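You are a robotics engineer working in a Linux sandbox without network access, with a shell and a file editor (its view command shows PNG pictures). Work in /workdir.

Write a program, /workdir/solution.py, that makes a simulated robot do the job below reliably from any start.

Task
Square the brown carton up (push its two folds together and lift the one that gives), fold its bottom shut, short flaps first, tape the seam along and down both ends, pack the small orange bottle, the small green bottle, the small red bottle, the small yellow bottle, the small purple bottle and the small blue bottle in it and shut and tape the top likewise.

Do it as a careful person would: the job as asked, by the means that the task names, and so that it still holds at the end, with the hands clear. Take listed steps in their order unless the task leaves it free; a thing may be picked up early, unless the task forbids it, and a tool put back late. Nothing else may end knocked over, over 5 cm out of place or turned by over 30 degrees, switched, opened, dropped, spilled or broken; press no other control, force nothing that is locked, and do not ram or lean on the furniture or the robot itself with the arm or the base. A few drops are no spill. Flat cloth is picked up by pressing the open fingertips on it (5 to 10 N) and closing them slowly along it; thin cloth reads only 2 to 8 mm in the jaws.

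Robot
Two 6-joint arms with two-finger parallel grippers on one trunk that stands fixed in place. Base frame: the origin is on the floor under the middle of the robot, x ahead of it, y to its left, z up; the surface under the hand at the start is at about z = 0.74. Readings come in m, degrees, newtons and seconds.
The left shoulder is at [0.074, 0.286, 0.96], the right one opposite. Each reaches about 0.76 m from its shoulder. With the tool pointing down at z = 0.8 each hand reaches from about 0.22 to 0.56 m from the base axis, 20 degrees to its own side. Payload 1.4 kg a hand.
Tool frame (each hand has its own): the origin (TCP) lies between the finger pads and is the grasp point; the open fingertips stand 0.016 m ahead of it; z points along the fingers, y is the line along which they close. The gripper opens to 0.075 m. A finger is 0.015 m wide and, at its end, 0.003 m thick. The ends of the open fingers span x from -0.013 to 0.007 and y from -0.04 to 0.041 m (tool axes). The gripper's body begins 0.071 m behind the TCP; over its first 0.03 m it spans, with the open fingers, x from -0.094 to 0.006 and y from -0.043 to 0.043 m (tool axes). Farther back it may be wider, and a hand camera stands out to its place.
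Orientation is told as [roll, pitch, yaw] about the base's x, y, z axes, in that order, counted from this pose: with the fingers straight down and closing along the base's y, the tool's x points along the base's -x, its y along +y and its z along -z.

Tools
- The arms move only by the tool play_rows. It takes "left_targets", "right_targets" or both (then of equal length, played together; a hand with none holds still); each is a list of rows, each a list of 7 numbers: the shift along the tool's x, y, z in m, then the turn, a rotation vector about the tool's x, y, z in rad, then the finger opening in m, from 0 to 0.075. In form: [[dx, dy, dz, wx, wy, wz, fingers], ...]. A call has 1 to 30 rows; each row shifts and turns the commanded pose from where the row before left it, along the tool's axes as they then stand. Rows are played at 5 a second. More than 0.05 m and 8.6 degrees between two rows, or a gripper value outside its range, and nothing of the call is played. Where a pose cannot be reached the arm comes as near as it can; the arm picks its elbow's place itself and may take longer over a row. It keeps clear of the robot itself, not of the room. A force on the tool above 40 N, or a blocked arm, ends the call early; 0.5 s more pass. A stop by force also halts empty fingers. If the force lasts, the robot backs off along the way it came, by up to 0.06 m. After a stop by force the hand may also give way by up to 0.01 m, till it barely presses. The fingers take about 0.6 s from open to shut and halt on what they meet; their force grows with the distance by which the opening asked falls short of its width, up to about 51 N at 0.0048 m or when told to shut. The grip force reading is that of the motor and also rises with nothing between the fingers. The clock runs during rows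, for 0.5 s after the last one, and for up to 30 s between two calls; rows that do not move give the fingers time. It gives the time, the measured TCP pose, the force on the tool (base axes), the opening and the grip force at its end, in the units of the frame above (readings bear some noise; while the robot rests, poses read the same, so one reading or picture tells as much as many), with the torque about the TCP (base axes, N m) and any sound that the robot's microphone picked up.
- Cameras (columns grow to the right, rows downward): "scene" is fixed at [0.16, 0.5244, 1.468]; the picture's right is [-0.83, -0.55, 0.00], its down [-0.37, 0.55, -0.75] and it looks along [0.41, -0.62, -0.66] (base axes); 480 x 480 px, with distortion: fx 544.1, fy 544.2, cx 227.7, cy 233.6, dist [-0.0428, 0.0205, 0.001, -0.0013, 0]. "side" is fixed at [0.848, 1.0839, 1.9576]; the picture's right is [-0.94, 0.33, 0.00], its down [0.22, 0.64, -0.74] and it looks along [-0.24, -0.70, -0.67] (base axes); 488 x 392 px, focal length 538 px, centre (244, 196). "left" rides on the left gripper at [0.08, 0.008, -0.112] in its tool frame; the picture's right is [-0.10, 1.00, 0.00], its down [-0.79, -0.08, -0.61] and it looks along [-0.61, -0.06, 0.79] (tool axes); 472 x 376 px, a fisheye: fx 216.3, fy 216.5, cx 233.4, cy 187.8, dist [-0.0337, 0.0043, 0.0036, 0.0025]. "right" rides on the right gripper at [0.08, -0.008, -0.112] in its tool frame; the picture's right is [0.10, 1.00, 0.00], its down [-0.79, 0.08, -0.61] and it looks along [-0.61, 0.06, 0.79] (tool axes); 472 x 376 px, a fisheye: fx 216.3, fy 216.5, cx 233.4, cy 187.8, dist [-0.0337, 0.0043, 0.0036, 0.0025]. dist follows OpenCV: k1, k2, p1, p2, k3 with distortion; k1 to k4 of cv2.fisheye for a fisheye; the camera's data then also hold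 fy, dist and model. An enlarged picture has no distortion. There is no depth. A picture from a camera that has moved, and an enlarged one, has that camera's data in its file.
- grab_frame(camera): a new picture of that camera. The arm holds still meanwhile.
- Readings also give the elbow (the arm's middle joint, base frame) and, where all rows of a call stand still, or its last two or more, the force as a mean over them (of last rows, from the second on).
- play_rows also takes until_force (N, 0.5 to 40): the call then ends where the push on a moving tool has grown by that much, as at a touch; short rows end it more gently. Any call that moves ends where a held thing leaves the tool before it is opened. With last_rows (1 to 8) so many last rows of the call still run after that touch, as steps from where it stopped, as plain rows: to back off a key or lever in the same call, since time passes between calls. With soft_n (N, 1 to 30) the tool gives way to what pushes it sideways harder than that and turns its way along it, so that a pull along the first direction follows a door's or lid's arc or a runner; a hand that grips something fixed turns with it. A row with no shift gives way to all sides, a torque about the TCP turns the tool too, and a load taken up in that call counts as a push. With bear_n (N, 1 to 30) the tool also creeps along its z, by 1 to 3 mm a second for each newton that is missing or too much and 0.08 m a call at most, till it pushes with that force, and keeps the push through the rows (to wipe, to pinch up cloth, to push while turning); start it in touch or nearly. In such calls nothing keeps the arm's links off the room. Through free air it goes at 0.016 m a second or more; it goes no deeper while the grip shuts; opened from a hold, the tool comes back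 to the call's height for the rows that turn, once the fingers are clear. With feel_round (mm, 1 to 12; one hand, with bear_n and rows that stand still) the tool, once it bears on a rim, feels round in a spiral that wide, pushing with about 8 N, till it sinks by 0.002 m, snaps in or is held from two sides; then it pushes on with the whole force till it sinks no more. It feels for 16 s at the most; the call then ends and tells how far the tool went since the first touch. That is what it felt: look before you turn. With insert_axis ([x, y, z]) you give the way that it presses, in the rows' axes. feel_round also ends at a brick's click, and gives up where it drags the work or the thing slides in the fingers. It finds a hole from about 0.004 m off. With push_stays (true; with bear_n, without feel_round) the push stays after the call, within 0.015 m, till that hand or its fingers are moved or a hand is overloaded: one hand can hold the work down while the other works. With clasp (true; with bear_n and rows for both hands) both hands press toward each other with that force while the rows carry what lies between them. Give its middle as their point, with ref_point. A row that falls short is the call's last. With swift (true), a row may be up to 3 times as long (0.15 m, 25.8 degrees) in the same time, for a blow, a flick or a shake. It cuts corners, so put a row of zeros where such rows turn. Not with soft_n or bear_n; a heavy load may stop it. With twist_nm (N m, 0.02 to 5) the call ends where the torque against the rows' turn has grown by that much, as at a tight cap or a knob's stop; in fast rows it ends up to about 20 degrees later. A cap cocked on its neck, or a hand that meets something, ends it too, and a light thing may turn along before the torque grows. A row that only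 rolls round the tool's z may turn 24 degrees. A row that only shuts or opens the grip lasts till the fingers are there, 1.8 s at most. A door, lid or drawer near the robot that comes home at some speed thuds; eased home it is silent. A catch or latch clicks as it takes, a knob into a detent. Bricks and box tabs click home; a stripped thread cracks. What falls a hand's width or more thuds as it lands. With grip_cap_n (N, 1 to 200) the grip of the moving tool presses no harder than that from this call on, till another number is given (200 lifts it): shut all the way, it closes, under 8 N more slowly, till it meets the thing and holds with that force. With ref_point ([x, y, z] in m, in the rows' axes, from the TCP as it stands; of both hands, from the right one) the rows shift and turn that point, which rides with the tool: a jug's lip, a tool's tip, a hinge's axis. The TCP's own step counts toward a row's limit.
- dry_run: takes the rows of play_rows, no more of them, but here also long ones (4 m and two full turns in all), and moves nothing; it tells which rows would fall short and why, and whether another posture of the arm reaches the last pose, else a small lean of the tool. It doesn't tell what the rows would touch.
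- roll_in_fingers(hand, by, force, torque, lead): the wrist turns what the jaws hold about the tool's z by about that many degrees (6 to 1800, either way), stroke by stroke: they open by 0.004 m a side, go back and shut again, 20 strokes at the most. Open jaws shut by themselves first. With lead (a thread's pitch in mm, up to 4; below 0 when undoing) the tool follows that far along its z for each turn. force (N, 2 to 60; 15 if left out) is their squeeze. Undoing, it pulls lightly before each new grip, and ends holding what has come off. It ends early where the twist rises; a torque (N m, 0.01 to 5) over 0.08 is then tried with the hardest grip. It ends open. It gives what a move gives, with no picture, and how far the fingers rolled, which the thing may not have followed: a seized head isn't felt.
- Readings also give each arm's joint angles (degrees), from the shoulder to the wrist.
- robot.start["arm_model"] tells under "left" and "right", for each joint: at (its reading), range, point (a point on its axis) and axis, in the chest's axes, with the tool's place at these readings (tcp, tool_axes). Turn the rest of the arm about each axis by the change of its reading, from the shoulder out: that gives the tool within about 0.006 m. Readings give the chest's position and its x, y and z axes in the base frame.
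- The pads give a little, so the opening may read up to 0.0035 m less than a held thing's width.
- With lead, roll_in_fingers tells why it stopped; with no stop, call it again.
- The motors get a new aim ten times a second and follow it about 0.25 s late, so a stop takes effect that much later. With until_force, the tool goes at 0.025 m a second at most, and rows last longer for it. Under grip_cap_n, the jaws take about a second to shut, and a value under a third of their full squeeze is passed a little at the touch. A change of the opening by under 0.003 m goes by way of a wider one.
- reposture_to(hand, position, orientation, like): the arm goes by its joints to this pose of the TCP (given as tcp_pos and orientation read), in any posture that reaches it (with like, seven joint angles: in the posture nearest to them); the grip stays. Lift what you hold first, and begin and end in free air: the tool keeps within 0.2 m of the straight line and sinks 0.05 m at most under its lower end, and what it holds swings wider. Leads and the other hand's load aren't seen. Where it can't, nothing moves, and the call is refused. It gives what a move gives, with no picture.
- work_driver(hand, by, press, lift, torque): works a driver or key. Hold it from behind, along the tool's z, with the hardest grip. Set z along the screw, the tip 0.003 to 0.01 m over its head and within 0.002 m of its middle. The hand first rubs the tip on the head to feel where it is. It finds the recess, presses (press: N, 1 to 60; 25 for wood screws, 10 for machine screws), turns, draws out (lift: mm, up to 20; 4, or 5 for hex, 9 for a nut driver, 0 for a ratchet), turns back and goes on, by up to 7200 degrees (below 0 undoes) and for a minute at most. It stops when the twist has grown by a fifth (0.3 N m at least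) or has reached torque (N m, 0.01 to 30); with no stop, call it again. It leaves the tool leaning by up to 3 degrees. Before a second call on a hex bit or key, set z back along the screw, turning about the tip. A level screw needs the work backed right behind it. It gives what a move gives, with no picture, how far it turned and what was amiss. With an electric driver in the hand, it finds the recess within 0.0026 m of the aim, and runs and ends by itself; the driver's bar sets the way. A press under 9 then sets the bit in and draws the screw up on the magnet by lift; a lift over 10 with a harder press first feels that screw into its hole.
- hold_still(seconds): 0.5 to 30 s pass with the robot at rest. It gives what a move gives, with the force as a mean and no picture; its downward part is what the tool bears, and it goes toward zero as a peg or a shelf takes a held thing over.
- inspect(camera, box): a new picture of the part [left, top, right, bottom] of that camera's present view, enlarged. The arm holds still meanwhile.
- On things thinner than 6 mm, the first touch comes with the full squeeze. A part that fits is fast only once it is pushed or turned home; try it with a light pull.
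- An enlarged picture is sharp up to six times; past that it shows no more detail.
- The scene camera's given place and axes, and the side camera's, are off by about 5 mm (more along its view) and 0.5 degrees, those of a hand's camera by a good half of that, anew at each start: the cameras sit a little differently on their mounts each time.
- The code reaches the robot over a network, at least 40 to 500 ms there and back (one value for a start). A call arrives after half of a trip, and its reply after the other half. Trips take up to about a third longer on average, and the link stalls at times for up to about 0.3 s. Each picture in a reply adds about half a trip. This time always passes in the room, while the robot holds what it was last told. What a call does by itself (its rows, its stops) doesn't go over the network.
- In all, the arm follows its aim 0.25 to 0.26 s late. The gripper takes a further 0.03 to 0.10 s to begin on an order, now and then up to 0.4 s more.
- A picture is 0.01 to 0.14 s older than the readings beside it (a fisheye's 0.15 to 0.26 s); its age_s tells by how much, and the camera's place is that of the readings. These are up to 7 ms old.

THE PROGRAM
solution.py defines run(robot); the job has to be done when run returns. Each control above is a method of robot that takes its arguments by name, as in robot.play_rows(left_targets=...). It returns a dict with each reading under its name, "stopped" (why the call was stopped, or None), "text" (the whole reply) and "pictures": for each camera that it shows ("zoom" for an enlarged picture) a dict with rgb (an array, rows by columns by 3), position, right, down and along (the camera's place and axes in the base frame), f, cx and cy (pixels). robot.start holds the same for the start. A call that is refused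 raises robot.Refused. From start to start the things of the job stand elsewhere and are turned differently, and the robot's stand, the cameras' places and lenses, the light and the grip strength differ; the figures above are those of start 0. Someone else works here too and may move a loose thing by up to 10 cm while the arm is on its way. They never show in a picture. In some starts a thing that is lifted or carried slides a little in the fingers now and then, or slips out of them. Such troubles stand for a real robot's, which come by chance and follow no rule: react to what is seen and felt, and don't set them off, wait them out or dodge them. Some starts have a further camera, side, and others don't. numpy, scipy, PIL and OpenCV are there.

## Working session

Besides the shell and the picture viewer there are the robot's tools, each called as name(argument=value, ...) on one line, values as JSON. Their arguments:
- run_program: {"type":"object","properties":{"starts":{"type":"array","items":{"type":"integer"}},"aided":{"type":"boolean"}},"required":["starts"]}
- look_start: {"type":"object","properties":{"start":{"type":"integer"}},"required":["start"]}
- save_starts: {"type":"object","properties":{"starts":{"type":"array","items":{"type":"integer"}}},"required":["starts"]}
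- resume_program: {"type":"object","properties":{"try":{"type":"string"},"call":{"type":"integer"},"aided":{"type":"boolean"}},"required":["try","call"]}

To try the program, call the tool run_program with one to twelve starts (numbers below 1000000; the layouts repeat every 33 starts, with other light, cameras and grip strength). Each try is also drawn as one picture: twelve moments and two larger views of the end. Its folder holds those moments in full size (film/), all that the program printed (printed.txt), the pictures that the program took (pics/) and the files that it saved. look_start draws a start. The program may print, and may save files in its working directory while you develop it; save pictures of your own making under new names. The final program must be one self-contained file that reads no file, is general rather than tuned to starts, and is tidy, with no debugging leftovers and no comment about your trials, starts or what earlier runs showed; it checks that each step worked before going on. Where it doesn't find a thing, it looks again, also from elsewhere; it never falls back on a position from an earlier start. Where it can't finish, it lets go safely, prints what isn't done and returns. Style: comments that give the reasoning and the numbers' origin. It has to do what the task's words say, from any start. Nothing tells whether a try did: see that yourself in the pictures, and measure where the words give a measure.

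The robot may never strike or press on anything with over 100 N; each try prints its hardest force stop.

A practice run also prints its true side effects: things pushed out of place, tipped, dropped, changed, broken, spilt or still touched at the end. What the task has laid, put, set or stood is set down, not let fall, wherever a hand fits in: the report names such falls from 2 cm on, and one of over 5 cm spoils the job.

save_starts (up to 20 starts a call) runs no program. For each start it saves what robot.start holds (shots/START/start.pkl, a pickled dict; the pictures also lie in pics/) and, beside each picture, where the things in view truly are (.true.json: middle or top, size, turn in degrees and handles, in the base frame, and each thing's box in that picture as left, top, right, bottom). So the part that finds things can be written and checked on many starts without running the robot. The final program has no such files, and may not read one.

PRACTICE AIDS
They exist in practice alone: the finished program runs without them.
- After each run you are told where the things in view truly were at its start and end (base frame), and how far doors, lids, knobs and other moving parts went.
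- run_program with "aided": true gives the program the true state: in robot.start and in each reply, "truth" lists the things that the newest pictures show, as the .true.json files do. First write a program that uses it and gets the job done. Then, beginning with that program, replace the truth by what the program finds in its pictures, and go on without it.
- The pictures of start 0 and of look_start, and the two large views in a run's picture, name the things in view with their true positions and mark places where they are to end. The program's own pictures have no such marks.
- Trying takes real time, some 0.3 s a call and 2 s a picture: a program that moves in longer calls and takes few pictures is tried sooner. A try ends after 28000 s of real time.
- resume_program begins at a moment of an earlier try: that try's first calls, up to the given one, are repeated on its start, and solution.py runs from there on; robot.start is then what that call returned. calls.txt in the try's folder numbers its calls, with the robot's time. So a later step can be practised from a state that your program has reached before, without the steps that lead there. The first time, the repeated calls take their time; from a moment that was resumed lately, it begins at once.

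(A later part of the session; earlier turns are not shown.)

```bash
cd /workdir; sed -n 1,320p src/job2.py
```

```text
# The gun as balls, and the two grips on its handle. Only the second leaves the wrist room for the whole stroke.
GUN_BALLS = np.array([(*p, 0.031) for p in ROLL + ring(0.027, n=6)] + [(0.1, -0.025, 0, 0.028)] +
                     [(0.138, -0.045, z, 0.016) for z in (-0.014, 0.014)] + [(x, -0.018, 0, 0.017) for x in (-0.05, -0.08, -0.11, -0.14)])
CARRY_GRIP = at(vec(-0.052, -0.018, -0.018), rot(Y, -25) @ DOWN)
WORK_GRIP = at(vec(-0.047, -0.018, -0.018), rot(Z, 180) @ DOWN)
GUN_WEIGHT, ROLLER_ROUND = 4.3, 0.012


def gun_stand(S):
    """Where the gun lies ready: at the table's edge, turned so far that the wrist gets round to the working grip."""
    p = vec(max(S.edge + 0.035, 0.31), min(0.27, S.gun_home[1, 3] - 0.045), TABLE + GUN_HEIGHT)
    return at(p, rot(Z, bearing("left", p) + 72), level(WORK_GRIP[:3, 3]))


def take_gun(A, S, grip):
    """Lifts the gun by its handle. For the working grip it returns where the roll was in the hand before that."""
    for _ in range(5):
        guess = S.gun
        A.travel("left", shifted(guess @ grip, 0.1 * Z), 0.06)
        S.gun = gun_in(S.view("left"))
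        if S.gun is None:
            S.gun = guess
            find_gun(A, S)
        elif (gap(S.gun, guess) < vec(0.025, 12)).all():
            T = S.gun @ grip
            print("   gun", (S.gun[:3, 3] - TRUTH["blue tape gun"]["centre"]).round(3), round(yaw_of(S.gun) - TRUTH["blue tape gun"]["yaw"])) if not MOCK else 0  # DBG
            A.move("left", backed(T, 0.045), speed=0.08)
            A.settle("left")
            A.move("left", T, speed=0.06)
            A.settle("left")
            if 0.019 < A.fingers("left", 0) < 0.026 or MOCK:
                S.gun, S.gun_home, S.taken["left"] = None, S.gun if S.gun_home is None else S.gun_home, (S.gun, grip)
                A.carry("left", np.c_[apply(inv(grip), GUN_BALLS[:, :3]), GUN_BALLS[:, 3]], weight=GUN_WEIGHT, middle=apply(inv(grip), 0.02 * X))
                seat = roll_in(S.view("left"), A.read("left") @ inv(grip)) if grip is WORK_GRIP else None
                A.move("left", shifted(T, 0.03 * Z), speed=0.06)
                state(A, "lifted", ["left"])  # DBG
                return seat
            A.fingers("left", 0.06)
    raise Trouble("the tape gun could not be gripped")


def put_gun(A, S, G, grip):
    A.point["left"] = TIP
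    A.travel("left", shifted(G @ grip, 0.025 * Z))
    A.settle("left", 0.003)
    A.move("left", G @ grip, push=-GUN_WEIGHT * Z, speed=0.03)
    A.carry("left")
    A.push["left"] = NONE
    A.ease_off("left")
    A.fingers("left", 0.06)
    state(A, "put", ["left"])  # DBG
    S.gun = G
    A.move("left", [backed(G @ grip, 0.05), shifted(backed(G @ grip, 0.05), 0.05 * Z)], speed=0.08)
    find_gun(A, S)


def ready_gun(A, S):
    if S.gun_home is None or (gap(S.gun, gun_stand(S)) > vec(0.03, 10)).any():
        take_gun(A, S, CARRY_GRIP)
        put_gun(A, S, gun_stand(S), CARRY_GRIP)


def return_gun(A, S):
    take_gun(A, S, CARRY_GRIP)
    put_gun(A, S, S.gun_home, CARRY_GRIP)
    check((gap(S.gun, S.gun_home) < vec(0.025, 15)).all(), "the tape gun is not back in its place")
    rest(A, *HANDS)


def facing(flap, angle):
    return OUT[flap] * cosd(angle) + Z * sind(angle)


def flap_point(flap, angle, along, depth, off):
    """A point at off over a flap's outer face, seen from the rim."""
    hinge = LONG * OUT[flap] - CARD * Z + along * Y if flap < RIGHT else WIDE * OUT[flap] + along * X
    return hinge + depth * facing(flap, angle + 90) + (CARD + off) * facing(flap, angle)


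class Fold:
    """A fingertip's work on one flap. lean gives the tool's axes, seen from the rim, for each angle of the flap."""

    def __init__(self, S, hand, flap, along, depth, lean, finger=0.0):
        self.S, self.A, self.hand, self.other = S, S.arms, hand, HANDS[hand == "left"]
        self.flap, self.aim, self.spot, self.lean, self.finger = flap, vec(along, depth), vec(along, depth), lean, finger
        self.opening, self.rest = min(2 * abs(finger), OPEN), 0.0

    def corner(self, angle):
        return TIP + vec(-0.005 * np.tanh(4 * facing(self.flap, angle) @ self.lean(angle)[:, 0]), self.finger, 0)

    def place(self, angle, off=0.0):
        return self.S.rim @ at(flap_point(self.flap, angle, *self.spot, off), self.lean(angle), self.corner(angle))

    def force(self, angle, brace):
        moment = (SHORT_CREASE if self.flap < RIGHT else LONG_CREASE) * np.clip(0.3 + (angle - self.rest) / (20 + self.rest / 2), 0, 1)
        # A push that slants downward helps to keep the carton in its place. With no hand to brace it, it has to be nearly plumb.
        way = np.clip(angle + (15 if self.flap < RIGHT else 25), 0 if brace else 76, 90)
        return -moment / max(self.spot[1], 0.028) / cosd(way - angle) * self.S.rim[:3, :3] @ facing(self.flap, way)

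    def touching(self):
        """Where the fingertip is on the flap, and the flap's angle that follows from it."""
        p = apply(inv(self.S.rim) @ self.A.read(self.hand), self.corner(self.S.angles[self.flap])) - flap_point(self.flap, 0, 0, 0, -CARD)
        depth = np.hypot(p @ OUT[self.flap], p[2])
        return vec(p[1] if self.flap < RIGHT else p[0], depth), atan2d(-p @ OUT[self.flap], p[2]) + np.degrees(CARD / depth)

    def come(self, *cameras):
        self.spot = self.aim
        self.A.travel(self.hand, shifted(self.place(self.S.angles[self.flap], 0.028), 0.01 * Z), self.opening)
        self.S.look(self.hand, *cameras, shift=1, turn=4)

    def land(self, weight, brace):
        A, self.rest = self.A, self.S.angles[self.flap]
        A.move(self.hand, [self.place(self.rest, off) for off in (0.016, 0.006)], speed=0.06)
        A.settle(self.hand)
        state(A, "ready %d" % self.flap)  # DBG
        A.play({self.hand: A.path(self.hand, self.place(self.rest), push=self.force(self.rest, brace)),
                self.other: A.path(self.other, push=-weight * Z - brace * level(self.force(self.rest, brace)))})

    def bend(self, least, end, weight=0.0, brace=0.0):
        """Bends the flap to end, or till it stalls past least. The other hand bears down with weight, and meets the share brace of the sideways push."""
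        A, S, angle, stalls, lead, more = self.A, self.S, self.S.angles[self.flap], 0, 0.0, 1.0
        if not A.push[self.hand].any():
            self.land(weight, brace)
        # Under this load the wrists' play lets the flap stay up to 25 degrees behind the readings, so the hand looks after each part of the arc.
        for _ in range(8):
            angles = np.linspace(angle, min(angle + 28, end + 3), 7)[2:]
            pushes = [more * self.force(a - 30 * (more - 1), brace) for a in angles]
            A.play({self.hand: [(self.place(a - lead), self.opening, push) for a, push in zip(angles, pushes)],
                    self.other: [(A.goal[self.other], A.grip[self.other], -weight * Z - brace * level(push)) for push in pushes]})
            S.angles[self.flap] = np.clip(self.touching()[1], angle - 10, angle + 45)
            S.look(self.hand, shift=0.7, turn=3, angles=np.where(np.arange(5) == self.flap, 8, 2))
            spot, angle = self.touching()
            state(A, "fold %.0f %.0f %s" % (angles[-1], angle, (spot * 1000).round()))  # DBG
            check(0.018 < spot[1] < FLAP + 0.004 and abs(angle - angles[-1]) < 45, "the fingertip has slid off its place on the flap")
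            self.spot, S.angles[self.flap] = spot + np.clip(self.aim - spot, -0.003, 0.003), angle
            stalls, lead = stalls + 1 if angle < angles[0] else 0, max(lead + 0.7 * (angle - angles[-1]), 0)
            # A flap that lags gets a harder push, turned back toward its face so that the fingertip keeps its hold.
            more = np.clip(more + (angles[-1] - angle - 6) / 60, 1, 1.5)
            if angle > end - 4 or stalls >= (1 if angle > least else 3):
                break
        check(angle > least, "the flap does not go down")
        return abs(spot[1] - self.aim[1])

    def release(self):
        """Follows the flap up till it has sprung back, to a good half of its angle, and lifts off."""
        angle, push = self.S.angles[self.flap], self.A.push[self.hand]
        self.S.angles[self.flap] = 0.55 * angle
        self.A.play({self.hand: [(self.place(angle * (0.5 + s / 2)), self.opening, s * s * push) for s in np.linspace(0.9, 0, 9)]})
        self.A.move(self.hand, shifted(self.place(angle / 2, 0.012), 0.008 * Z), speed=0.06)

    def shut(self, weight, brace):
        """Bends the flap flat with an open hand, whose other finger has to land on the opposite flap."""
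        for _ in range(4):
            if self.bend(82, 92, weight, brace) < 0.008:
                return
            self.release()
            self.come()
        raise Trouble("the fingers do not come down on both flaps")


def from_left(lean):
    """The tool's axes, seen from the rim, when it leans to the left with its camera on that side."""
    return rot(X, lean) @ axes(-Z, x=-Y)


def fold_short(A, S):
    """Folds the short flaps in, and leaves one finger of the left hand standing on each."""
    far = Fold(S, "left", FAR, -0.012, 0.043, lambda a: rot(Y, 8 - a / 11) @ from_left(32), 0.0375)
    near = Fold(S, "right", NEAR, 0.026, 0.031, lambda a: rot(Z, 160) @ tool(54 - a / 25, a / 30 - 22, 108), -0.0385)
    # An upright flap takes ten times the force that slides the carton, so the left hand holds the far end meanwhile.
    anchored = S.angles[FAR] < 25
    if anchored:
        pinch(A, S, "left", lambda: S.rim @ at(flap_point(FAR, S.angles[FAR], 0.008, 0.02, -CARD / 2), far.lean(0)), 0.06)
    near.come("scene")
    near.bend(78, 92, 0, float(anchored))
    if anchored:
        A.fingers("left", OPEN)
        A.move("left", far.place(S.angles[FAR], 0.018), speed=0.08)
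        S.look("left", shift=0.7, turn=4)
    else:
        far.come()
    far.shut(5, 0.8)
    back = S.rim[:3, 0]
    A.both(None, [shifted(A.goal["right"], d) for d in (0.01 * Z + 0.008 * back, 0.035 * Z + 0.066 * back)], (-7 * Z, NONE))


def right_fold(S):
    """A fingertip grips only within 38 degrees of a face's normal, so it comes upright as its flap goes down."""
    def lean(a):
        return rot(Z, 160) @ tool(8 - a / 20, np.interp(a, (0, 50, 88), (-54, -50, -27)), np.interp(a, (50, 88), (-40, 7)))

    return Fold(S, "right", RIGHT, 0.013, 0.045, lean)


def cover(A, S, right):
    """Bends the right long flap so far over the short ones that it keeps them down, and takes the left hand out from under it."""
    # Short flaps that stand above the rim wedge the long one; fingers that are deeper than 0.015 m are in its way.
    for _ in range(4):
        S.angles[[NEAR, FAR]] = 97
        S.look("left", shift=0.7, turn=3, angles=(2, 6, 6, 2, 2))
        high = A.tip("left")[2] - S.rim[2, 3] + 0.006
        state(A, "sunk %.0f" % (high * 1000), ["left"])  # DBG
        if abs(high) < 0.004:
            break
        A.move("left", shifted(A.goal["left"], -np.clip(1.3 * high, -0.006, 0.006) * Z), push=-7 * Z, speed=0.01)
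    right.come()
    right.bend(33, 48, 7, 0.9)
    A.both(None, right.place(S.angles[RIGHT]), (-6 * Z, 0.8 * right.force(48, 0)))
    A.move("left", backed(A.goal["left"], 0.09), speed=0.08)


def straddle(S):
    """Brings the open right hand over the far end of the seam."""
    both = Fold(S, "right", RIGHT, -0.06, 0.036, lambda a: rot(Z, 238) @ rot(Y, -34) @ DOWN, -0.037)
    both.come()
    return both


def fold_long(A, S, right):
    """Folds the long flaps flat, and leaves one finger of the right hand standing on each."""
    right.bend(68, 90)
    A.move("right", push=-12 * Z)
    S.angles[[NEAR, FAR, RIGHT]] = 90
    state(A, "right down")  # DBG
    left = Fold(S, "left", LEFT, 0.044, 0.042, lambda a: rot(Y, a / 4) @ from_left(np.interp(a, (20, 90), (55, 29))) @ rot(Z, 25))
    left.come()
    left.bend(68, 90, 12, 0.8)
    S.angles[LEFT] = 90
    # The right hand lets its flap rise and takes it down again with open fingers, so that the second one lands on the left flap.
    A.move("right", push=-5 * Z)
    right.release()
    straddle(S).bend(68, 90, 8, 0.6)
    A.both(None, None, (-3 * Z, -13 * Z))
    A.move("left", shifted(A.goal["left"], 0.04 * Z), speed=0.04)
    state(A, "held")  # DBG
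    check(is_shut(S, "scene", "left"), "the long flaps do not stay down under the right hand")


def is_shut(S, *cameras):
    """Looks whether the long flaps lie flat, or have sprung up."""
    guesses = [(S.rim, np.r_[S.angles[0], 90, 90, right, left, S.angles[5:]]) for right in (90, 52) for left in (90, 52)]
    S.angles, S.maybe = guesses[0][1], guesses[1:]
    S.look(*cameras, shift=1, turn=4, angles=(1, 0, 0, 6, 6))
    return S.angles[[RIGHT, LEFT]].min() > 75


def roll_tape(A, S, seat):
    """Rolls one strip up the near end, along the seam and down the far end. Returns False, with the flaps still held, if it could not begin."""
    seam = S.rim @ pose(NONE, rot(Z, 180))
    ahead, end, top = seam[:3, 0].copy(), LONG + CARD + ROLLER_ROUND, CARD + ROLLER_ROUND

    def gun(s, z, lean):
        # Where the arm hardly reaches, the gun may run 8 degrees askew and lean 6 less. Under 42 degrees its blade would scrape the far end.
        ways = [rot(Z, 8 * k) @ rot(Y, lean - 6 * k) @ np.column_stack([-Z, -X, Y]) for k in np.linspace(0, float(lean > 45), 7)]
        aside = rot(X, -tilt * np.interp(lean, (-24, -10, 5), (1, 0.6, 0)))
        return max((seam @ at(vec(s, 0, z), aside @ R, ROLLER) @ WORK_GRIP for R in ways), key=lambda T: min(ik("left", T)[2], 30))

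    def height():
        return A.tip("left")[2] - seam[2, 3]

    def roll(place, push, hold, face=None, speed=0.025):
        paths = {"left": A.path("left", gun(*place), push=push, speed=speed, spin=15), "right": A.path("right", push=hold)}
        try:
            A.play(paths) if face is None else A.follow(paths, "left", normal=face)
        except Trouble:
            # The tape ties the gun to the carton, so the stroke goes on after a stop.
            check(A.width("left") > 0.015, "the tape gun has slipped from the hand")
        state(A, "roll %s" % (apply(inv(seam), A.tip("left")) * 1000).round(), ["left"])  # DBG
        if face is not None:
            # The roller has felt where the face truly is. Going on from there keeps the push what it should be.
            felt = -np.clip(A.miss("left") @ face, -0.005, 0.005) * face
            seam[:], A.goal["left"] = shifted(seam, felt), shifted(A.goal["left"], felt)

    # The seam points nearly at the right elbow, so the gun tilts till its handle is sure to pass that.
    for tilt in range(9):
        handle = apply(gun(-end, -0.01, -24), A.held["left"][-2:, :3]), GUN_BALLS[-2:, 3]
        if apart(handle, body("right", A.read("right"), OPEN)) > 0.042:
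            break
    print("   tilt", tilt)  # DBG
    A.travel("left", gun(-end - 0.03, -0.06, -24))
    # The roller is over twice as far from the fingers as the roll, and lays no tape 0.015 m beside the seam.
    slid = roll_in(S.view("left"), A.read("left") @ inv(WORK_GRIP)) - seat
    print("   slid", (seat * 1000).round(1), (slid * 1000).round(1))  # DBG
    if np.linalg.norm(slid) > 0.006 and not MOCK:
        return False
    A.move("left", gun(-end - 0.01, -0.06, -24), speed=0.05)
    A.settle("left")
    roll((-end, -0.06, -24), 5.5 * ahead, -13 * Z - 3 * ahead, ahead, speed=0.02)
    A.heard = ""
    for z in (-0.035, -0.008):
        roll((-end, z, -24), 5.5 * ahead + Z, -13 * Z - 3 * ahead, ahead)
    # The tape rips off the roll once for every 0.02 m. A stub of it has to be parted while the right hand still holds the carton.
    if height() < -0.035 or "rip" not in A.heard and not MOCK:
        A.both([shifted(A.goal["left"], d * seam[:3, 1] - 0.015 * ahead) for d in (0, 0.13)], None, (NONE, -13 * Z), speed=0.04)
        return False
    roll((-end, top + 0.002, -15), 2.5 * ahead + Z, -13 * Z)
    roll((-0.073, top + 0.006, -10), ahead, -13 * Z)
    A.trim["left"] = level(A.trim["left"])
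    roll((-0.07, top, -10), ahead - 8 * Z, -13 * Z, Z, speed=0.02)
    roll((-0.05, top, -10), 2 * ahead - 9 * Z, -13 * Z, Z)
    # The roller and the tape now hold the flaps, and the right hand makes way.
    A.ease_off("right")
    A.move("right", backed(A.goal["right"], 0.04), speed=0.05)
    behind = S.rim @ at(vec(0.02, 0.04, CARD), rot(Z, 250) @ rot(Y, -28) @ DOWN)
    A.travel("right", shifted(behind, 0.03 * Z - 0.08 * seam[:3, 1]), 0)
    for s, lean in ((-0.012, 5), (0.022, 15), (0.046, 34), (0.064, 52)):
        roll((s, top, lean), 2 * ahead - 9 * Z, NONE, Z)
    A.travel("right", shifted(behind, 0.015 * Z))
    A.settle("right", 0.003)
    A.move("right", behind, push=-14 * Z, speed=0.03)
    # The strip breaks where the roller skips more than 0.04 m. So it presses till it drops over the edge, and again right below that.
    for s in (LONG + 0.002, LONG + 0.011, LONG + 0.02):
        if height() > 0.004:
            roll((s, top, 52), 2 * ahead - 7 * Z, -14 * Z)
    A.trim["left"] = NONE
    for z, press, down in ((-0.017, 1, 0), (-0.018, 6, 1.5), (-0.045, 6, 2), (-0.064, 6, 2)):
        roll((end, z, 53), -press * ahead - down * Z, press / 2 * ahead - 14 * Z, ahead)
    # Drawn 0.1 m away from the wall with the gun tipped back, the tape parts at the blade.
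```

```bash
cd /workdir; sed -n 321,620p src/job2.py; cat src/devrun.py; cat src/dbg.py; cat tools/dev tools/mm
```

```text
    for off, lean in ((0.02, 45), (0.04, 35), (0.065, 25), (0.09, 20), (0.11, 15), (0.13, 5)):
        if off < 0.12 or not A.heard.endswith("snap"):
            roll((end + off, -0.08 - off / 10, lean), NONE, -14 * Z, speed=0.03)
    A.ease_off("right")
    A.move("right", backed(A.goal["right"], 0.05), speed=0.06)
    return True


def taped(S, cam, xs, zs):
    """The share of the seam's points at xs and zs that tape covers. It has the card's hue, but over twice its colour."""
    colour = sample(cam["colour"], project(cam, apply(S.rim, grid(xs, 0, zs)[:, None] + grid(0, (-0.042, -0.007, 0.007, 0.042), 0))))
    print("   taped", np.median(colour[:, ::3]).round(2), (colour[:, 1:3].min(1) / np.median(colour[:, ::3])).round(1))  # DBG
    return (colour[:, 1:3].min(1) > 1.35 * np.median(colour[:, ::3])).mean()


def seam_taped(S):
    return taped(S, S.view("scene"), np.linspace(-0.07, 0.07, 8), CARD)


def tape(A, S):
    for _ in range(4):
        seat = take_gun(A, S, WORK_GRIP)
        A.point["left"] = apply(inv(WORK_GRIP), ROLLER)
        S.look("scene", "right", shift=0.7, turn=4, angles=(1, 0, 0, 3, 3))
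        rolled = roll_tape(A, S, seat)
        if rolled:
            rest(A, "right")
        put_gun(A, S, gun_stand(S), WORK_GRIP)
        if rolled:
            print("   heard", A.heard.replace("rip", "r").replace("snap", "S"))  # DBG
            return
    raise Trouble("the tape does not take hold")


def is_taped(A, S):
    """Looks whether tape runs along the whole seam, and 0.04 m or more down both ends."""
    rest(A, *HANDS)
    is_shut(S, "scene", "right")
    if MOCK: return True  # DBG
    if seam_taped(S) < 0.8:
        return False
    for hand in HANDS:
        peer(A, hand, apply(S.rim, vec(-SIDE[hand] * LONG, 0, -0.03)), -SIDE[hand] * S.rim[:3, 0])
    cams = S.look(*HANDS, shift=0.7, turn=3, angles=(1, 0, 0, 0, 0))
    for hand in HANDS: taped(S, cams[hand], -SIDE[hand] * (LONG + CARD), np.arange(-0.04, -0.081, -0.005))  # DBG
    return min(taped(S, cams[hand], -SIDE[hand] * (LONG + CARD), np.linspace(-0.008, -0.04, 6)) for hand in HANDS) > 0.8


def clasp(A, S, depth, roll=0.0, squeeze=4.5):
    """Takes the carton between the hands at depth under its rim, rolls it about that line, and brings it to the work place.

    The two fingertips of the open left hand turn it; the shut right hand is the bearing on the other side.
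    """
    def middle():
        return pose(apply(S.rim, -depth * Z), axes(Z, y=-S.rim[:3, 1]))

    def hands(M, s, off=0.0):
        wall = (WIDE + CARD + off) * Y
        return (M @ at(wall + off * Z, rot(Y, roll * (s - 0.5)) @ rot(X, -54) @ axes(-Z, x=Y), TIP - 0.005 * X),
                M @ at(off * Z - wall, rot(Y, roll * (s - 0.5) / 5 - 24) @ rot(X, 48) @ axes(-Z, x=Y), TIP + 0.005 * X))

    for _ in range(3):
        guess = middle()
        for hand, T, opening in zip(HANDS, hands(guess, 0, 0.03), (OPEN, 0)):
            A.travel(hand, T, opening)
        S.look(*CAMERAS, angles=(1, 2, 2, 2, 2))
        if gap(middle(), guess)[0] < 0.025:
            break
    start, end = middle(), work_place(S) @ pose(NONE, rot(Z, 180))
    A.both(*(shifted(T, -0.01 * Z) for T in hands(start, 0, 0.01)), speed=0.06)
    for hand in HANDS:
        A.settle(hand, 0.003)
    A.both(*hands(start, 0), np.outer((-1, 1), squeeze * start[:3, 1]), speed=0.02)
    state(A, "clasped")  # DBG
    grip, paths, S.maybe = inv(start) @ S.rim, {hand: [] for hand in HANDS}, [(S.rim, S.angles)]
    for s, lift in [(0, 0.004), (0, 0.008)] + [(s, 0.012) for s in np.linspace(0, 1, 21)] + [(1, 0.006), (1, 0), (1, -0.004)]:
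        M = blend(start, shifted(end, start[2, 3] * Z), s)
        S.rim = M @ pose(NONE, rot(Y, roll * s)) @ grip
        S.seat()
        for hand, T in zip(HANDS, hands(shifted(middle(), lift * bool(roll) * Z), s)):
            paths[hand].append((T, A.grip[hand], -SIDE[hand] * squeeze * M[:3, 1]))
    for part in (slice(0, 9), slice(9, 16), slice(16, 23), slice(23, None)):
        A.follow({hand: path[part] for hand, path in paths.items()}, *HANDS, normal=end[:3, 1])
    state(A, "rolled")  # DBG
    A.ease_off(*HANDS)
    A.both(*hands(middle(), 1, 0.03), speed=0.05)
    S.look(*CAMERAS, angles=(1, 2, 2, 2, 2))


def astray(S):
    """The stroke with the tape gun leaves the arms only 0.02 m and 6 degrees of latitude."""
    return S.rim[2, 2] > 0.5 and (gap(S.rim, shifted(work_place(S), S.rim[2, 3] * Z)) > vec(0.022, 6)).any()


def arrange(A, S):
    """Before each stage: the bottles have to be out of the way, and the carton where both hands reach round it."""
    rest(A, *HANDS)
    S.look("scene", "right", angles=(1, 3, 3, 3, 3))
    for name in ("scene", "right") if S.bottles else ():
        spot_bottles(S, S.view(name))
    make_room(A, S)
    for _ in range(2):
        if astray(S):
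            # Till its bottom is taped, the carton folds up again under more than 4 N.
            clasp(A, S, 0.05, squeeze=4.5 if S.angles[5] > 45 else 2.5)


def shut(A, S):
    """Folds the upper end shut, short flaps first, and tapes it."""
    ready_gun(A, S)
    arrange(A, S)
    right = right_fold(S)
    if S.angles[RIGHT] > 35 and seam_taped(S) > 0.4:
        if is_taped(A, S):
            return
        # A strip that has come out too short holds the flaps down for the next one.
        rest(A, *HANDS)
        S.angles[1:5] = 90
        straddle(S).land(0, 0)
        A.move("right", push=-13 * Z)
    else:
        # Without tape no long flap stays below 55 degrees.
        S.angles[[RIGHT, LEFT]] = S.angles[[RIGHT, LEFT]].clip(max=55)
        if S.angles[RIGHT] < 35:
            fold_short(A, S)
            cover(A, S, right)
        else:
            right.come()
        fold_long(A, S, right)
    tape(A, S)
    check(is_taped(A, S), "the strip of tape is broken or too short")


def turn_over(A, S):
    """Stands the carton on its taped end, by two quarter turns: that is as far as the left wrist rolls."""
    if S.angles[5] < 45:
        S.rim, S.angles = S.rim @ pose(-HIGH * Z, rot(Y, 180)), np.r_[180 - S.angles[0], np.zeros(4), np.full(4, 90)]
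    arrange(A, S)
    for _ in range(4):
        if S.rim[2, 2] < 0.5:
            clasp(A, S, 0.056 if S.rim[2, 2] < -0.5 else 0.045, -90)
    check(S.rim[2, 2] > 0.5, "the carton does not turn over")


def next_slot(S):
    """Where the next bottle's foot goes, seen from the rim: first the corners, 6 mm from the walls, then the gaps between them."""
    if len(S.packed) < 4:
        return grid((-0.053, 0.053), (-0.028, 0.028), 0)[len(S.packed)]
    spots = grid(np.arange(-0.02, 0.021, 0.002), -0.028 if len(S.packed) == 4 else np.arange(0.018, 0.032, 0.002), 0)
    gaps = np.c_[np.linalg.norm(spots[:, None] - list(S.packed.values()), axis=2) - ROUND, WIDE - spots[:, 1]]
    return spots[np.exp(-gaps / 0.002).sum(1).argmin()]


def standing(S, hold, foot, tilt, yaw):
    """The tool's pose that has the held bottle over a point of the carton's floor, tilted about the rim's x and y."""
    R = rot(X, tilt[0]) @ rot(Y, tilt[1]) @ rot(Z, yaw - yaw_of(hold))
    return S.rim @ pose(foot + (CARD - HIGH + ROUND * sind(np.hypot(*tilt))) * Z, R) @ hold


def roomiest(S, hold, foot, yaws=(0, 20, -20, 45, 70, 90)):
    """The room that the hand has at best with the bottle on foot, and the tilt and yaw that give it. A bottle topples from 25 degrees on."""
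    balls, walls = np.array(gripper("right", 0.04)), S.solids()
    # A flap's edge does not get in between the hand's parts, so the gaps between the balls are filled.
    filled = np.unique((balls[:-3, None] + balls[:-3]).reshape(-1, 4) / 2, axis=0)
    balls = np.vstack([filled, balls[-3:], (*apply(inv(hold), 0.07 * Z), 0.013)])
    others = [(S.rim @ pose(p + (CARD - HIGH + TALL / 2) * Z), vec(0.015, 0.015, TALL / 2)) for p in S.packed.values()]

    def merit(tilt, yaw):
        T = shifted(standing(S, hold, foot, tilt, yaw), 0.004 * Z)
        hull = apply(T, balls[:, :3]), balls[:, 3]
        least = min(room(hull, walls[::3] + walls[1::3]), room(hull, others) + 0.004, margin("right", shifted(T, 0.06 * Z)) / 1000, 0.014)
        return least - 0.0003 * np.hypot(*tilt)

    tilts = [t for t in grid(np.arange(-10, 11, 2.5), np.arange(-10, 11, 2.5), 0)[:, :2] if np.hypot(*t) < 11.3]
    return max(((merit(tilt, yaw), tilt, yaw) for tilt in tilts for yaw in yaws), key=lambda c: c[0])


def stow(A, S, colour):
    """Stands a bottle in the carton. The hand only fits near the middle, so the bottle leans that way till it is let go."""
    foot = next_slot(S)
    entry = foot * vec(0.3, 0.75 if len(S.packed) < 5 else 1, 0)
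    holds = {lean: at((TALL - CAP_TALL / 2) * Z, tool(lean, 0, 0), CAP_GRIP) for lean in (12, 20, 28, 36)}
    hold = take_bottle(A, S, colour, {lean: roomiest(S, H, foot)[0] + 0.004 for lean, H in holds.items()})
    _, tilt, yaw = roomiest(S, hold, foot)
    first = roomiest(S, hold, entry, [yaw])[1]
    print("   stow", foot, round(atan2d(np.hypot(*hold[:2, 2]), -hold[2, 2])), tilt, yaw, first, round(_ * 1000))  # DBG

    def over(height):
        # High over the flaps the arm reaches only with the bottle leaning toward it.
        ways = [standing(S, hold, entry + height * Z, first * (height < 0.1) + lean * vec(-0.5, 0.87), yaw) for lean in range(0, 28, 3)]
        return max(ways, key=lambda T: min(margin("right", T), 8))

    A.travel("right", over(0.2))
    S.look("scene", "right", shift=1, turn=4, angles=(1, 2, 2, 2, 2))
    A.move("right", [over(0.2), over(0.16), over(0.125)], speed=0.08)
    try:
        S.look("right", shift=0.5, turn=2, angles=(0, 1, 1, 1, 1))
        A.move("right", over(0.12), speed=0.05)
        A.settle("right")
        for height in (0.07, 0.014):
            A.follow({"right": A.path("right", over(height), speed=0.05)}, "right")
            state(A, "in", ["right"])  # DBG
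            check(A.miss("right")[2] > -0.014, "the bottle does not go in")
        S.look("right", shift=0.4, turn=2, angles=(0, 1, 1, 1, 1))
        for height in (0.009, 0.006):
            A.follow({"right": A.path("right", standing(S, hold, foot + height * Z, tilt, yaw), speed=0.04)}, "right")
            state(A, "in", ["right"])  # DBG
        set_bottle(A, standing(S, hold, foot, tilt, yaw), 0.042)
    except Trouble:
        # A bottle that leaves the fingers between the walls is in the carton all the same.
        if 0.024 < A.width("right") < 0.04:
            A.trim["right"] = NONE
            A.move("right", [over(height) for height in (0.07, 0.12, 0.16, 0.2)], speed=0.06)
            raise
        A.carry("right")
    S.packed[colour] = level(apply(inv(S.rim) @ A.read("right") @ inv(hold), NONE))
    A.move("right", [shifted(A.goal["right"], 0.025 * Z), over(0.11)], speed=0.06)
    S.look("scene", "right", shift=1, turn=4, angles=(1, 2, 2, 2, 2))
    stowed(S); print("   noted", (S.packed[colour] * 1000).round())  # DBG


def pack(A, S):
    arrange(A, S)
    for colour in HUES:
        if colour not in S.packed:
            stow(A, S, colour)


def worked(step, A, *more):
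    try:
        step(A, *more)
    except (Trouble, A.robot.Refused) as trouble:
        print("Trouble: %s." % trouble)
        troubled(A)  # DBG
        return False
    return True


def withdraw(A, hand):
    if 0.001 < A.width(hand) < 0.045:
        A.fingers(hand, 0.045)
    A.move(hand, shifted(backed(A.goal[hand], 0.03), 0.01 * Z), speed=0.06)


def let_go(A, S):
    """Frees the hands after a failed step. What they still carry goes back to where it was taken from."""
    worked(Arms.ease_off, A, *HANDS)
    empty = [hand for hand in HANDS if not len(A.held[hand]) or A.width(hand) < 0.015]
    for hand in empty:
        A.carry(hand)
        worked(withdraw, A, hand)
    for hand, put in zip(HANDS, (put_gun, stand_bottle)):
        if hand not in empty:
            worked(put, A, S, *S.taken[hand])
    for hand in HANDS:
        if not len(A.held[hand]):
            worked(rest, A, hand)


def take_stock(A, S):
    """Looks how things stand after a failed step."""
    check(not any(len(A.held[hand]) for hand in HANDS), "a hand is not free")
    if not S.bottles and not S.packed:
        return
    # Let go, a folded flap springs back by nearly half, unless tape or a long flap keeps it down.
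    held = S.angles
    sprung = np.r_[held[0], np.where(held[1:5] > 16, 0.62 * held[1:5] - 8, held[1:5]), held[5:]]
    guesses = [np.where(np.isin(np.arange(9), kept), held, sprung) for kept in ((), (NEAR, FAR), (NEAR, FAR, RIGHT), (NEAR, FAR, RIGHT, LEFT))]
    S.angles, S.maybe = guesses[int(held[RIGHT] > 55)], S.maybe + [(S.rim, angles) for angles in np.unique(guesses, axis=0)]
    doubt = (2, 0, 0, 18, 0) if lies_flat(S) else np.r_[8, 6 + sprung[1:5].clip(0, 40) / 4]
    worked(lambda A: S.look("scene", shift=3, turn=12, angles=doubt), A)
    for hand in HANDS:
        overlook(A, S, hand, 0.2 * SIDE[hand])
    S.look(*CAMERAS, shift=2, turn=8, angles=doubt)
    find_gun(A, S)
    find_bottles(A, S)


STEPS = [("find the things", survey), ("square the carton up", square_up), ("shut and tape the bottom", shut), ("turn the carton over", turn_over),
         ("pack the bottles", pack), ("shut and tape the top", shut), ("put the tape gun back", return_gun)]


def achieved(step, A, S):
    for again in range(4):
        if (not again or worked(take_stock, A, S)) and worked(step, A, S):
            return True
        let_go(A, S)
    return False


def run(robot):
    robot, A, S, first = begin(robot)
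    names = ['%d%s' % (i, s.__name__) for i, (_, s) in enumerate(STEPS)]
    try:
        for name, (_, step) in list(zip(names, STEPS))[int(''.join(c for c in first if c.isdigit())) if first else 0:STOP]:
            mark(A, name)
            if not achieved(step, A, S): print('GAVE UP'); return
            if 990 <= STARTNO < 1980: return topple(A, S)
        mark(A, '%dnext' % min(STOP, len(STEPS)))
    except Exception as t:
        import traceback; print('CRASH', traceback.format_exc()); troubled(A)
def topple(A, S):
    """Practice for raise_bottle: lets bottles go, tilted, a little above the table."""
    r = np.random.default_rng(STARTNO)
    for colour in sorted(HUES, key=lambda c: reach('right', S.bottles[c]))[1:4]:
        mark(A, '0topple'); take_bottle(A, S, colour, dict.fromkeys((20, 30, 40), 0.02)); T = shifted(A.goal['right'], 0.04 * Z); free = A.freedom('right', 0.04)
        U = max((turned(T, T[:3, 3], rot(Z, r.uniform(0, 360)) @ X, 40) for _ in range(5)), key=lambda U: min(free(U).min(), 0.015))
        A.move('right', [T, U]); A.fingers('right', 0.06); A.carry('right'); A.robot.hold_still(seconds=2); rest(A, 'right')
        if not achieved(find_bottles, A, S): print('GAVE UP'); return
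STOP = 99


# ---- practice helpers ----
import pickle, time
np.set_printoptions(precision=4, suppress=True, linewidth=200)
TRUTH = {}
def truth(r):
    for t in r.get('truth', []): TRUTH.pop(t['name'], None); TRUTH[t['name']] = t
    return {t['name']: t for t in r.get('truth', [])}
def zoom(robot, cam, P, half=0.15):
    c = robot.start['pictures'].get(cam) if cam in ('scene', 'side') else None
    if c is None:
        c = CAMS.get(cam) if cam in ('scene', 'side') else None
    if c is None:
        c = CAMS[cam] = robot.grab_frame(camera=cam)['pictures'][cam]
    q = project(c, P); h = c['f'] * half / np.linalg.norm(np.asarray(P) - c['position'])
    H, W = c['rgb'].shape[:2]
    q = np.clip(q, h, [W - h, H - h])
    r = robot.inspect(camera=cam, box=[int(max(q[0] - h, 0)), int(max(q[1] - h, 0)), int(min(q[0] + h, W)), int(min(q[1] + h, H))])
    return r
CAMS = {}
def state(A, tag='', hands=HANDS, r=None):
    t = TRUTH
    s = '%s #%d' % (tag, A.robot.n)
    for h in hands:
        e = -A.miss(h) * 1000
        w = np.degrees(rotvec(A.read(h)[:3, :3] @ A.goal[h][:3, :3].T))
        s += ' | %s e(%.0f %.0f %.0f; %.0f %.0f %.0f) F(%.1f %.1f %.1f) w%.1f' % (h[0], *e, *w, *A.force(h), A.width(h) * 1000)
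    c = truth(A.last).get('brown carton')
    if c: s += ' | C %s y%.0f t%.0f' % (c['centre'], c.get('yaw', 999), c.get('tilt', 999))
    for n, v in sorted(truth(A.last).items()):
        if 'wall' in n and ' W' not in s: s += ' W%.0f' % (180 - v['now'] if 'back' in n else v['now'])
        if 'flap' in n and abs(v['now']) > 2: s += ' %s%.0f' % (''.join(w[0] for w in n.split()[2:]).replace('bf', 'B').replace('tf', 'T'), v['now'])
    g = t.get('blue tape gun')
    if g and abs(g['centre'][2] - 0.769) > 0.001: s += ' | G %s y%.0f t%.0f' % (g['centre'], g['yaw'], g['tilt'])
    for l in A.last['text'].split('\n'):
        if not l.startswith(('left_', 'right_', 'chest', 'time_s', 'stop', 'left hand out', 'right hand out')) and 'joints allow' not in l: s += '\n      > ' + l
    print(s)
import os
RUNNO = int(os.path.basename(os.getcwd()).split('_')[0]) if '/runs/' in os.getcwd() else 0
STARTNO = int(os.getcwd().split('start')[-1].split('_')[0]) if RUNNO else 0
VAR = STARTNO // 33 % 4
class Logged:
    def __init__(s, robot):
        s.r = robot; s.start = robot.start; s.Refused = robot.Refused; s.f = open('log.pkl', 'wb'); s.A = s.S = None; s.n = 0; s.stage = None
    def __getattr__(s, name):
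        def call(**k):
            r = getattr(s.r, name)(**k); s.n += 1
            truth(r)
            pickle.dump(dict(name=name, args=k, n=s.n, wall=time.time(), stage=s.stage, reply={a: b for a, b in r.items() if a != 'pictures'}, arms=s.A and {k: v for k, v in vars(s.A).items() if k not in ('robot', 'last', 'things')}, truth=TRUTH, sight=s.S and {k: v for k, v in vars(s.S).items() if k not in ('arms', 'views')}), s.f); s.f.flush()
            return r
        return call
def begin(robot):
    import json, glob
    for f in glob.glob('/workdir/shots/%d/pics/*.true.json' % (STARTNO % 33)): truth({'truth': json.load(open(f))['things']})
    robot = Logged(robot); truth(robot.start); robot.A = Arms(robot); robot.S = Sight(robot.A); first = None
    if robot.start['time_s'] > 0:
        for p in sorted(glob.glob('/workdir/runs/*_start%d/marks.pkl' % STARTNO)):
            for l in pickle.load(open(p, 'rb')):
                if abs(l['time'] - robot.start['time_s']) < 2.5 and np.abs(np.subtract(l['pos'], robot.start['left_tcp_pos'] + robot.start['right_tcp_pos'])).max() < 0.004:
                    vars(robot.A).update(l['arms']); TRUTH.update(l['truth']); vars(robot.S).update(l['sight']); robot.A.heard = ''; robot.S.packed = robot.S.packed if isinstance(robot.S.packed, dict) else dict.fromkeys(robot.S.packed, NONE); robot.n = l['n']; first = l['stage']
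        for p in sorted(glob.glob('/workdir/runs/*_start%d/marks.pkl' % STARTNO))[::-1] if not first else ():
            f = open(p.replace('marks', 'log'), 'rb')
            while not first:
                try: l = pickle.load(f)
                except Exception: break
                r = l['reply']
                if 'left_tcp_pos' in r and abs(r['time_s'] - robot.start['time_s']) < 2.5 and np.abs(np.subtract(r['left_tcp_pos'] + r['right_tcp_pos'], robot.start['left_tcp_pos'] + robot.start['right_tcp_pos'])).max() < 0.004:
                    vars(robot.A).update(l['arms']); TRUTH.update(l['truth']); vars(robot.S).update(l['sight']); robot.n = l['n']; robot.A.rebase(*HANDS)
                    first = [m for m in pickle.load(open(p, 'rb')) if m['n'] <= l['n']][-1]['stage'] + '!'
        assert first, 'no mark'
        robot.A.rests = rests(np.asarray(robot.S.picture('scene')['position']))
        if '!' in first: let_go(robot.A, robot.S); worked(take_stock, robot.A, robot.S)
    return robot, robot.A, robot.S, first
MARKS = []
def mark(A, stage):
    import copy
    r = A.robot; A.last = r.hold_still(seconds=0.5)
    MARKS.append(copy.deepcopy(dict(n=r.n, stage=stage, time=A.last['time_s'], pos=list(A.last['left_tcp_pos']) + list(A.last['right_tcp_pos']), truth=TRUTH,
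        arms={k: v for k, v in vars(A).items() if k not in ('robot', 'last', 'things')}, sight={k: v for k, v in vars(r.S).items() if k != 'arms'})))
    pickle.dump(MARKS, open('marks.pkl', 'wb')); print('== %s @%d t=%.0f' % (stage, r.n, A.last['time_s']))
def spotted(S, name, cam, seen):
    print('  spot#%d %s' % (S.arms.robot.n, name), *['%s(%.0f %.0f; %.2f)' % (c[0], *(p - TRUTH['small %s bottle' % c]['centre'])[:2] * 1000, s) for c, (p, s) in seen.items() if 'small %s bottle' % c in TRUTH])
import sys, builtins
_out = open('out.txt', 'w') if RUNNO else sys.stdout
def print(*a, **k): builtins.print(*a, **k, file=_out, flush=True)
MOCK = False

def skew(): return ([90] + [180 - v['now'] if 'back' in n else v['now'] for n, v in TRUTH.items() if 'wall' in n])[-1]
def rim():
    c = TRUTH['brown carton']; R = rot(Z, c['yaw']); w = skew()
    return pose(c['centre'] + R @ vec(0.055 * cosd(w), 0.0018 + 0.055 * sind(w), 0.0625), R)
def report(S, cams, good):
    W = S.solids(); c = TRUTH.get('brown carton', dict(centre=NONE, yaw=0)); T = min((W[6][0], W[9][0]), key=lambda T: np.linalg.norm(T[:3, 3] - c['centre']))
    print('  look#%d %s q%s K(%.3f %.3f %.3f; %.0f) %s err(%.0f %.0f %.0f; %.0f)' % (S.arms.robot.n, ''.join(n[0] for n in cams), np.round(good, 2), *S.rim[:3, 3], atan2d(S.rim[1, 0], S.rim[0, 0]), ' '.join('%.0f' % a for a in S.angles), *(T[:3, 3] - c['centre']) * 1000, wrap(2 * (atan2d(T[1, 0], T[0, 0]) - c['yaw'])) / 2),
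          *[S.arms.off[n].round(1) for n in cams if n in HANDS])
    s = np.linspace(-1, 1, 9); o = np.ones(9); P = np.vstack([np.c_[s, -o, o], np.c_[o, -o, -s], np.c_[-s, -o, -o], np.c_[-o, -o, s]])
    for n, cam in cams.items():
        cam = S.corrected(n, cam); im = cam['rgb'][:, :, ::-1].copy()
        for T, h in W: cv2.polylines(im, [((project(cam, apply(T, P * h)) - .5) * 16).astype(np.int32)], True, (0, 255, 0), 1, cv2.LINE_AA, 4)
        cv2.imwrite('L%03d_%s.png' % (S.arms.robot.n, n), cv2.addWeighted(im, 0.45, cam['rgb'][:, :, ::-1].copy(), 0.55, 0))
def viewpoint(A, hand, P, normal, n=1500):
    rng = np.random.default_rng(1); free = A.freedom(hand, 0.075); best = (-9, ik(hand, A.goal[hand]))
    for i in range(n):
        q = np.clip(best[1] + rng.normal(size=6) * rng.choice([5, 15, 40]), *LIMITS.T); T = fk(hand, q); d = apply(T, vec(0.08, 0, -0.112)) - P
        v = -unit(d) @ T[:3, :3]
        s = min(unit(d) @ normal, 0.75) + 3 * min(v @ vec(-0.2, 0, 0.98) - 0.85, 0) - 2 * abs(np.linalg.norm(d) - 0.2)
        if s > best[0] and free(T).min() > 0.03: best = s, q
    return fk(hand, best[1])
def folded(S, flap, end):
    if MOCK: return
    which = 'top' if S.packed else 'bottom'
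    a = sorted(v['now'] for n, v in TRUTH.items() if which + ' flap' in n and (('left' in n or 'right' in n) == (flap < 3)))
    if 'truth' in S.arms.last and a[flap % 2] < end - 22: raise Trouble('TRUE flap %d at %s' % (flap, a))
def stowed(S):
    print('   packed', *['%s(%.0f %.0f %.0f; t%.0f)' % (n.split()[1][0], *apply(inv(S.rim), v['centre']) * 1000, v.get('tilt', 0)) for n, v in TRUTH.items() if 'bottle' in n and np.abs(apply(inv(S.rim), v['centre'])[:2]).max() < 0.08])
def troubled(A):
    state(A, 'end')
    if not MOCK: zoom(A.robot, 'scene', vec(0.42, 0.03, 0.82), 0.22); A.robot.grab_frame(camera='left'); A.robot.grab_frame(camera='right')
#!/bin/bash
# dev [STOP]: build the practice program
cd /workdir; sed -i "s/^STOP = .*/STOP = ${1:-99}/" src/devrun.py; tools/mk base.py see.py dbg.py job1.py job2.py devrun.py
#!/bin/bash
# mm a b : two mocks side by side (SKIP=1 jumps over the squaring)
cd /workdir/tools; for n in "$@"; do python3 mock.py $n > /tmp/m$n 2>&1 & done; wait; for n in "$@"; do cat /tmp/m$n; done
```

```bash
cd /workdir; tools/dev; cat tools/mock.py; cd tools; time ./mm 4 7 | cut -c1-220 | grep -v "^ *\(roll\|fold\|in \|ready\|arc\|drawn\)" | tail -70
```

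```text
"""kinematic stand-in for smoke tests: mock.py start [start...]"""
import sys,pickle,runpy,json,glob,io,contextlib,time
from an import *
class Robot:
    class Refused(Exception): pass
    def __init__(s,n):
        s.start=pickle.load(open('/workdir/shots/%d/start.pkl'%(n%33),'rb')); s.T={h:rd(s.start,h) for h in HANDS}; s.w={h:.075 for h in HANDS}; s.t=0; s.n=0; s.S=None; s.m={}; s.stage=''
    def reply(s):
        s.n+=1; r=dict(time_s=s.t,stopped=None,text='',pictures=s.start['pictures'])
        for h in HANDS:
            r.update({h+'_tcp_pos':s.T[h][:3,3],h+'_orientation':Rotation.from_matrix(s.T[h][:3,:3]@DOWN).as_euler('xyz',degrees=True),h+'_ft_force':[0,0,0],h+'_moment':[0,0,0],h+'_grip_width':s.w[h],h+'_grip_force':0,h+'_joint angles':np.insert(ik(h,s.T[h]),2,0)})
        return r
    def play_rows(s,**k):
        hs=[h for h in HANDS if h+'_targets' in k]; n=len(k[hs[0]+'_targets']); assert 1<=n<=30; worst=np.ones(3)
        th=[] if s.S is None or s.S.rim is None else s.S.things()[:-12]
        for i in range(n):
            for h in hs:
                r=np.array(k[h+'_targets'][i]); assert np.linalg.norm(r[:3])<=.05 and np.degrees(np.linalg.norm(r[3:6]))<=8.6 and 0<=r[6]<=.075,r
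                s.T[h]=s.T[h]@pose(r[:3],Rotation.from_rotvec(r[3:6]).as_matrix()); s.w[h]=r[6]
            if i%2 and i<n-1: continue
            B=[body(h,s.T[h],s.w[h]) for h in HANDS]; s.m[s.stage]=np.minimum(s.m.get(s.stage,99),[margin(h,s.T[h]) if n<14 else 99 for h in HANDS])
            worst=np.minimum(worst,(apart(*B),min(room(b,FIXED[1:]) for b in B),min(room(B[HANDS.index(h)],th) if not len(s.S.arms.held[h]) and n>1 else 1 for h in hs) if th else 1))
        if (worst<(.008,.015,-.004)).any(): print('   call %d after %s: arms, plate, things'%(s.S.arms.robot.n+1 if s.S else 0,vars(s).get('tag')),(worst*1000).round())
        s.t+=n*.2+.8; return s.reply()
    def __getattr__(s,name):
        def f(**k):
            r=s.reply(); r['pictures']=dict(r['pictures'],zoom=r['pictures']['scene']); return r
        return f
if __name__=='__main__':
    for n in map(int,sys.argv[1:]):
        g={}; exec(compile(open('/workdir/solution.py').read(),'solution.py','exec'),g); g['STARTNO']=n; g['VAR']=n//33%4; g['state']=lambda A,tag='',*a,**k:setattr(r,'tag',tag); g['MOCK']=True; Ar=g['Arms']; Ar.read=(lambda f: lambda s,h: s.goal[h] if h in s.goal else f(s,h))(Ar.read)
        os.chdir('/tmp'); r=Robot(n); T=things(n); t0=time.time()
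        g['check']=g['report']=g['spotted']=lambda *a:None
        def spot(S,name):
            r.S=S
            if not S.bottles and not S.packed: S.bottles={c:vec(*T['small %s bottle'%c]['centre'][:2],.8395) if 'small %s bottle'%c in T else vec(.45,-.45,.8395) for c in g['HUES']}
            return dict(S.bottles)
        def gun(cam):
            if r.S is not None: return r.S.gun
            t=T.get('blue tape gun',dict(centre=[0.537,0.359,0.769],yaw=13)); return pose(t['centre'],rot(Z,t['yaw']))
        g['overlook']=(lambda f: lambda A,S,h,*y:(f(A,S,h,*y),setattr(S,'gun',S.gun if S.gun is not None else gun(0))))(g['overlook']); g['spot_bottles']=spot; g['gun_in']=gun; g['mark']=lambda A,name:(setattr(r,'tag',name),setattr(r,'stage',name))
        pr=g['print']; g['print']=lambda *a:pr(*a,*([r.stage,r.tag] if a[0].strip() in ('parted','twist','limit','tight travel') else [])) if a[0].strip() not in ('packed','gun','spot')  else 0
        if os.environ.get('SKIP'):
            def jump(A,S): g['make_room'](A,S); S.rim,S.angles=shifted(g['work_place'](S),.92*Z),np.r_[90.,np.zeros(8)]; g['rest'](A,*HANDS)
            g['STEPS'][1]=('',jump)
        g['run'](r); print(' '.join('%s(%d %d)'%(k[:5],*v) for k,v in r.m.items())); print('mock',n,'ok %.0f s %d calls, cpu %.0f'%(r.t,r.n,time.time()-t0))
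   call 305 after roll [-95.  -0.  18.]: arms, plate, things [  8.  88. 120.]
   heard 
   stow [-0.053 -0.028  0.   ] 36 [-2.5 10. ] 90 [0. 0.] 7
   noted [-53. -28.  -0.]
   stow [-0.053  0.028  0.   ] 12 [ 2.5 10. ] 90 [0. 5.] 9
   noted [-53.  28.  -0.]
   stow [ 0.053 -0.028  0.   ] 36 [ -2.5 -10. ] 90 [0. 0.] 6
   noted [ 53. -28.  -0.]
   stow [0.053 0.028 0.   ] 12 [7.5 0. ] 0 [7.5 0. ] 1
   noted [53. 28. -0.]
   stow [-0.    -0.028  0.   ] 36 [-2.5  0. ] 90 [0. 0.] 11
   noted [  0. -28.  -0.]
   stow [-0.     0.024  0.   ] 12 [0.  2.5] 90 [0.  2.5] 8
   noted [ 0. 24. -0.]
   call 652 after fold 93 93 [-60.  36.]: arms, plate, things [ -1.  79. 140.]
   call 654 after fold 93 93 [-60.  36.]: arms, plate, things [ -4.  84. 172.]
   call 658 after held: arms, plate, things [ 6. 84. 49.]
   tilt 0
   slid [-51. -51. -51.] [78.  14.5 19.5]
   twist 673 19 5shut lifted
   twist 675 19 5shut roll [-96.   0. -60.]
   twist 677 19 5shut roll [-96.   0. -35.]
   call 680 after roll [-96.  -0.  -8.]: arms, plate, things [  5.  60. 247.]
   call 682 after roll [-95.  -0.  18.]: arms, plate, things [  0.  85. 247.]
   heard 
0surv(21 9) 1squa(38 31) 1rais(8 26) 2shut(17 13) 3turn(9 18) 4pack(21 7) 5shut(9 9) 6retu(21 17)
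mock 4 ok 1070 s 591 calls, cpu 114
   anchored left 2 [0. 0.] None
   anchored right 4 [0. 0.] None
   call 123 after arc: arms, plate, things [ -2.  50. 117.]
   call 126 after arc: arms, plate, things [  7.  50. 116.]
   call 287 after fold 93 93 [-60.  36.]: arms, plate, things [  8.  79. 137.]
   call 289 after fold 93 93 [-60.  36.]: arms, plate, things [ -8.  79. 226.]
   call 293 after held: arms, plate, things [ 1. 79. 47.]
   tilt 8
   slid [ 36.5 -51.   51. ] [  4.   56.5 -19. ]
   twist 309 17 2shut roll [-95.   0. -60.]
   twist 311 17 2shut roll [-95.   0. -35.]
   heard 
   stow [-0.053 -0.028  0.   ] 36 [-2.5 10. ] 90 [0.  2.5] 7
   noted [-53. -28.  -0.]
   stow [-0.053  0.028  0.   ] 12 [ 2.5 10. ] 90 [0.  7.5] 5
   noted [-53.  28.  -0.]
   stow [ 0.053 -0.028  0.   ] 12 [-7.5  0. ] 0 [-7.5  0. ] 2
   noted [ 53. -28.  -0.]
   call 474 after down: arms, plate, things [524.  14.  10.]
   call 475 after down: arms, plate, things [ 526.    9. 1000.]
   call 476 after gripped yellow: arms, plate, things [ 524.   11. 1000.]
   stow [0.053 0.028 0.   ] 20 [ 7.5 -5. ] 0 [7.5 0. ] 1
   noted [53. 28. -0.]
   stow [-0.    -0.028  0.   ] 36 [-2.5  0. ] 90 [0. 0.] 10
   noted [  0. -28.  -0.]
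   call 522 after down: arms, plate, things [ 510.   12. 1000.]
   call 523 after gripped blue: arms, plate, things [ 506.   13. 1000.]
   stow [-0.     0.024  0.   ] 28 [7.5 2.5] 90 [7.5 2.5] 7
   noted [ 0. 24. -0.]
   call 645 after fold 93 93 [-60.  36.]: arms, plate, things [  2.  76. 144.]
   parted 647 [1. 0.] [-8.  2.] 5shut fold 93 93 [-60.  36.]
   call 647 after fold 93 93 [-60.  36.]: arms, plate, things [ -8.  76. 177.]
   call 651 after held: arms, plate, things [ 3. 76. 53.]
   tilt 4
   slid [ 36.5 -51.   51. ] [ -9.5  50.  -44. ]
   twist 666 19 5shut lifted
   twist 667 19 5shut roll [-95.   0. -60.]
   twist 669 19 5shut roll [-96.   0. -35.]
   call 672 after roll [-96.   0.  -8.]: arms, plate, things [  7.  75. 296.]
   call 674 after roll [-95.   0.  17.]: arms, plate, things [ -1.  76. 296.]
   heard 
0surv(99 99) 1squa(37 11) 1rais(9 34) 2shut(4 5) 3turn(22 19) 4pack(21 7) 5shut(0 12) 6retu(21 17)
mock 7 ok 1104 s 589 calls, cpu 119
real	2m0.400s
user	3m51.869s
sys	0m0.689s
```

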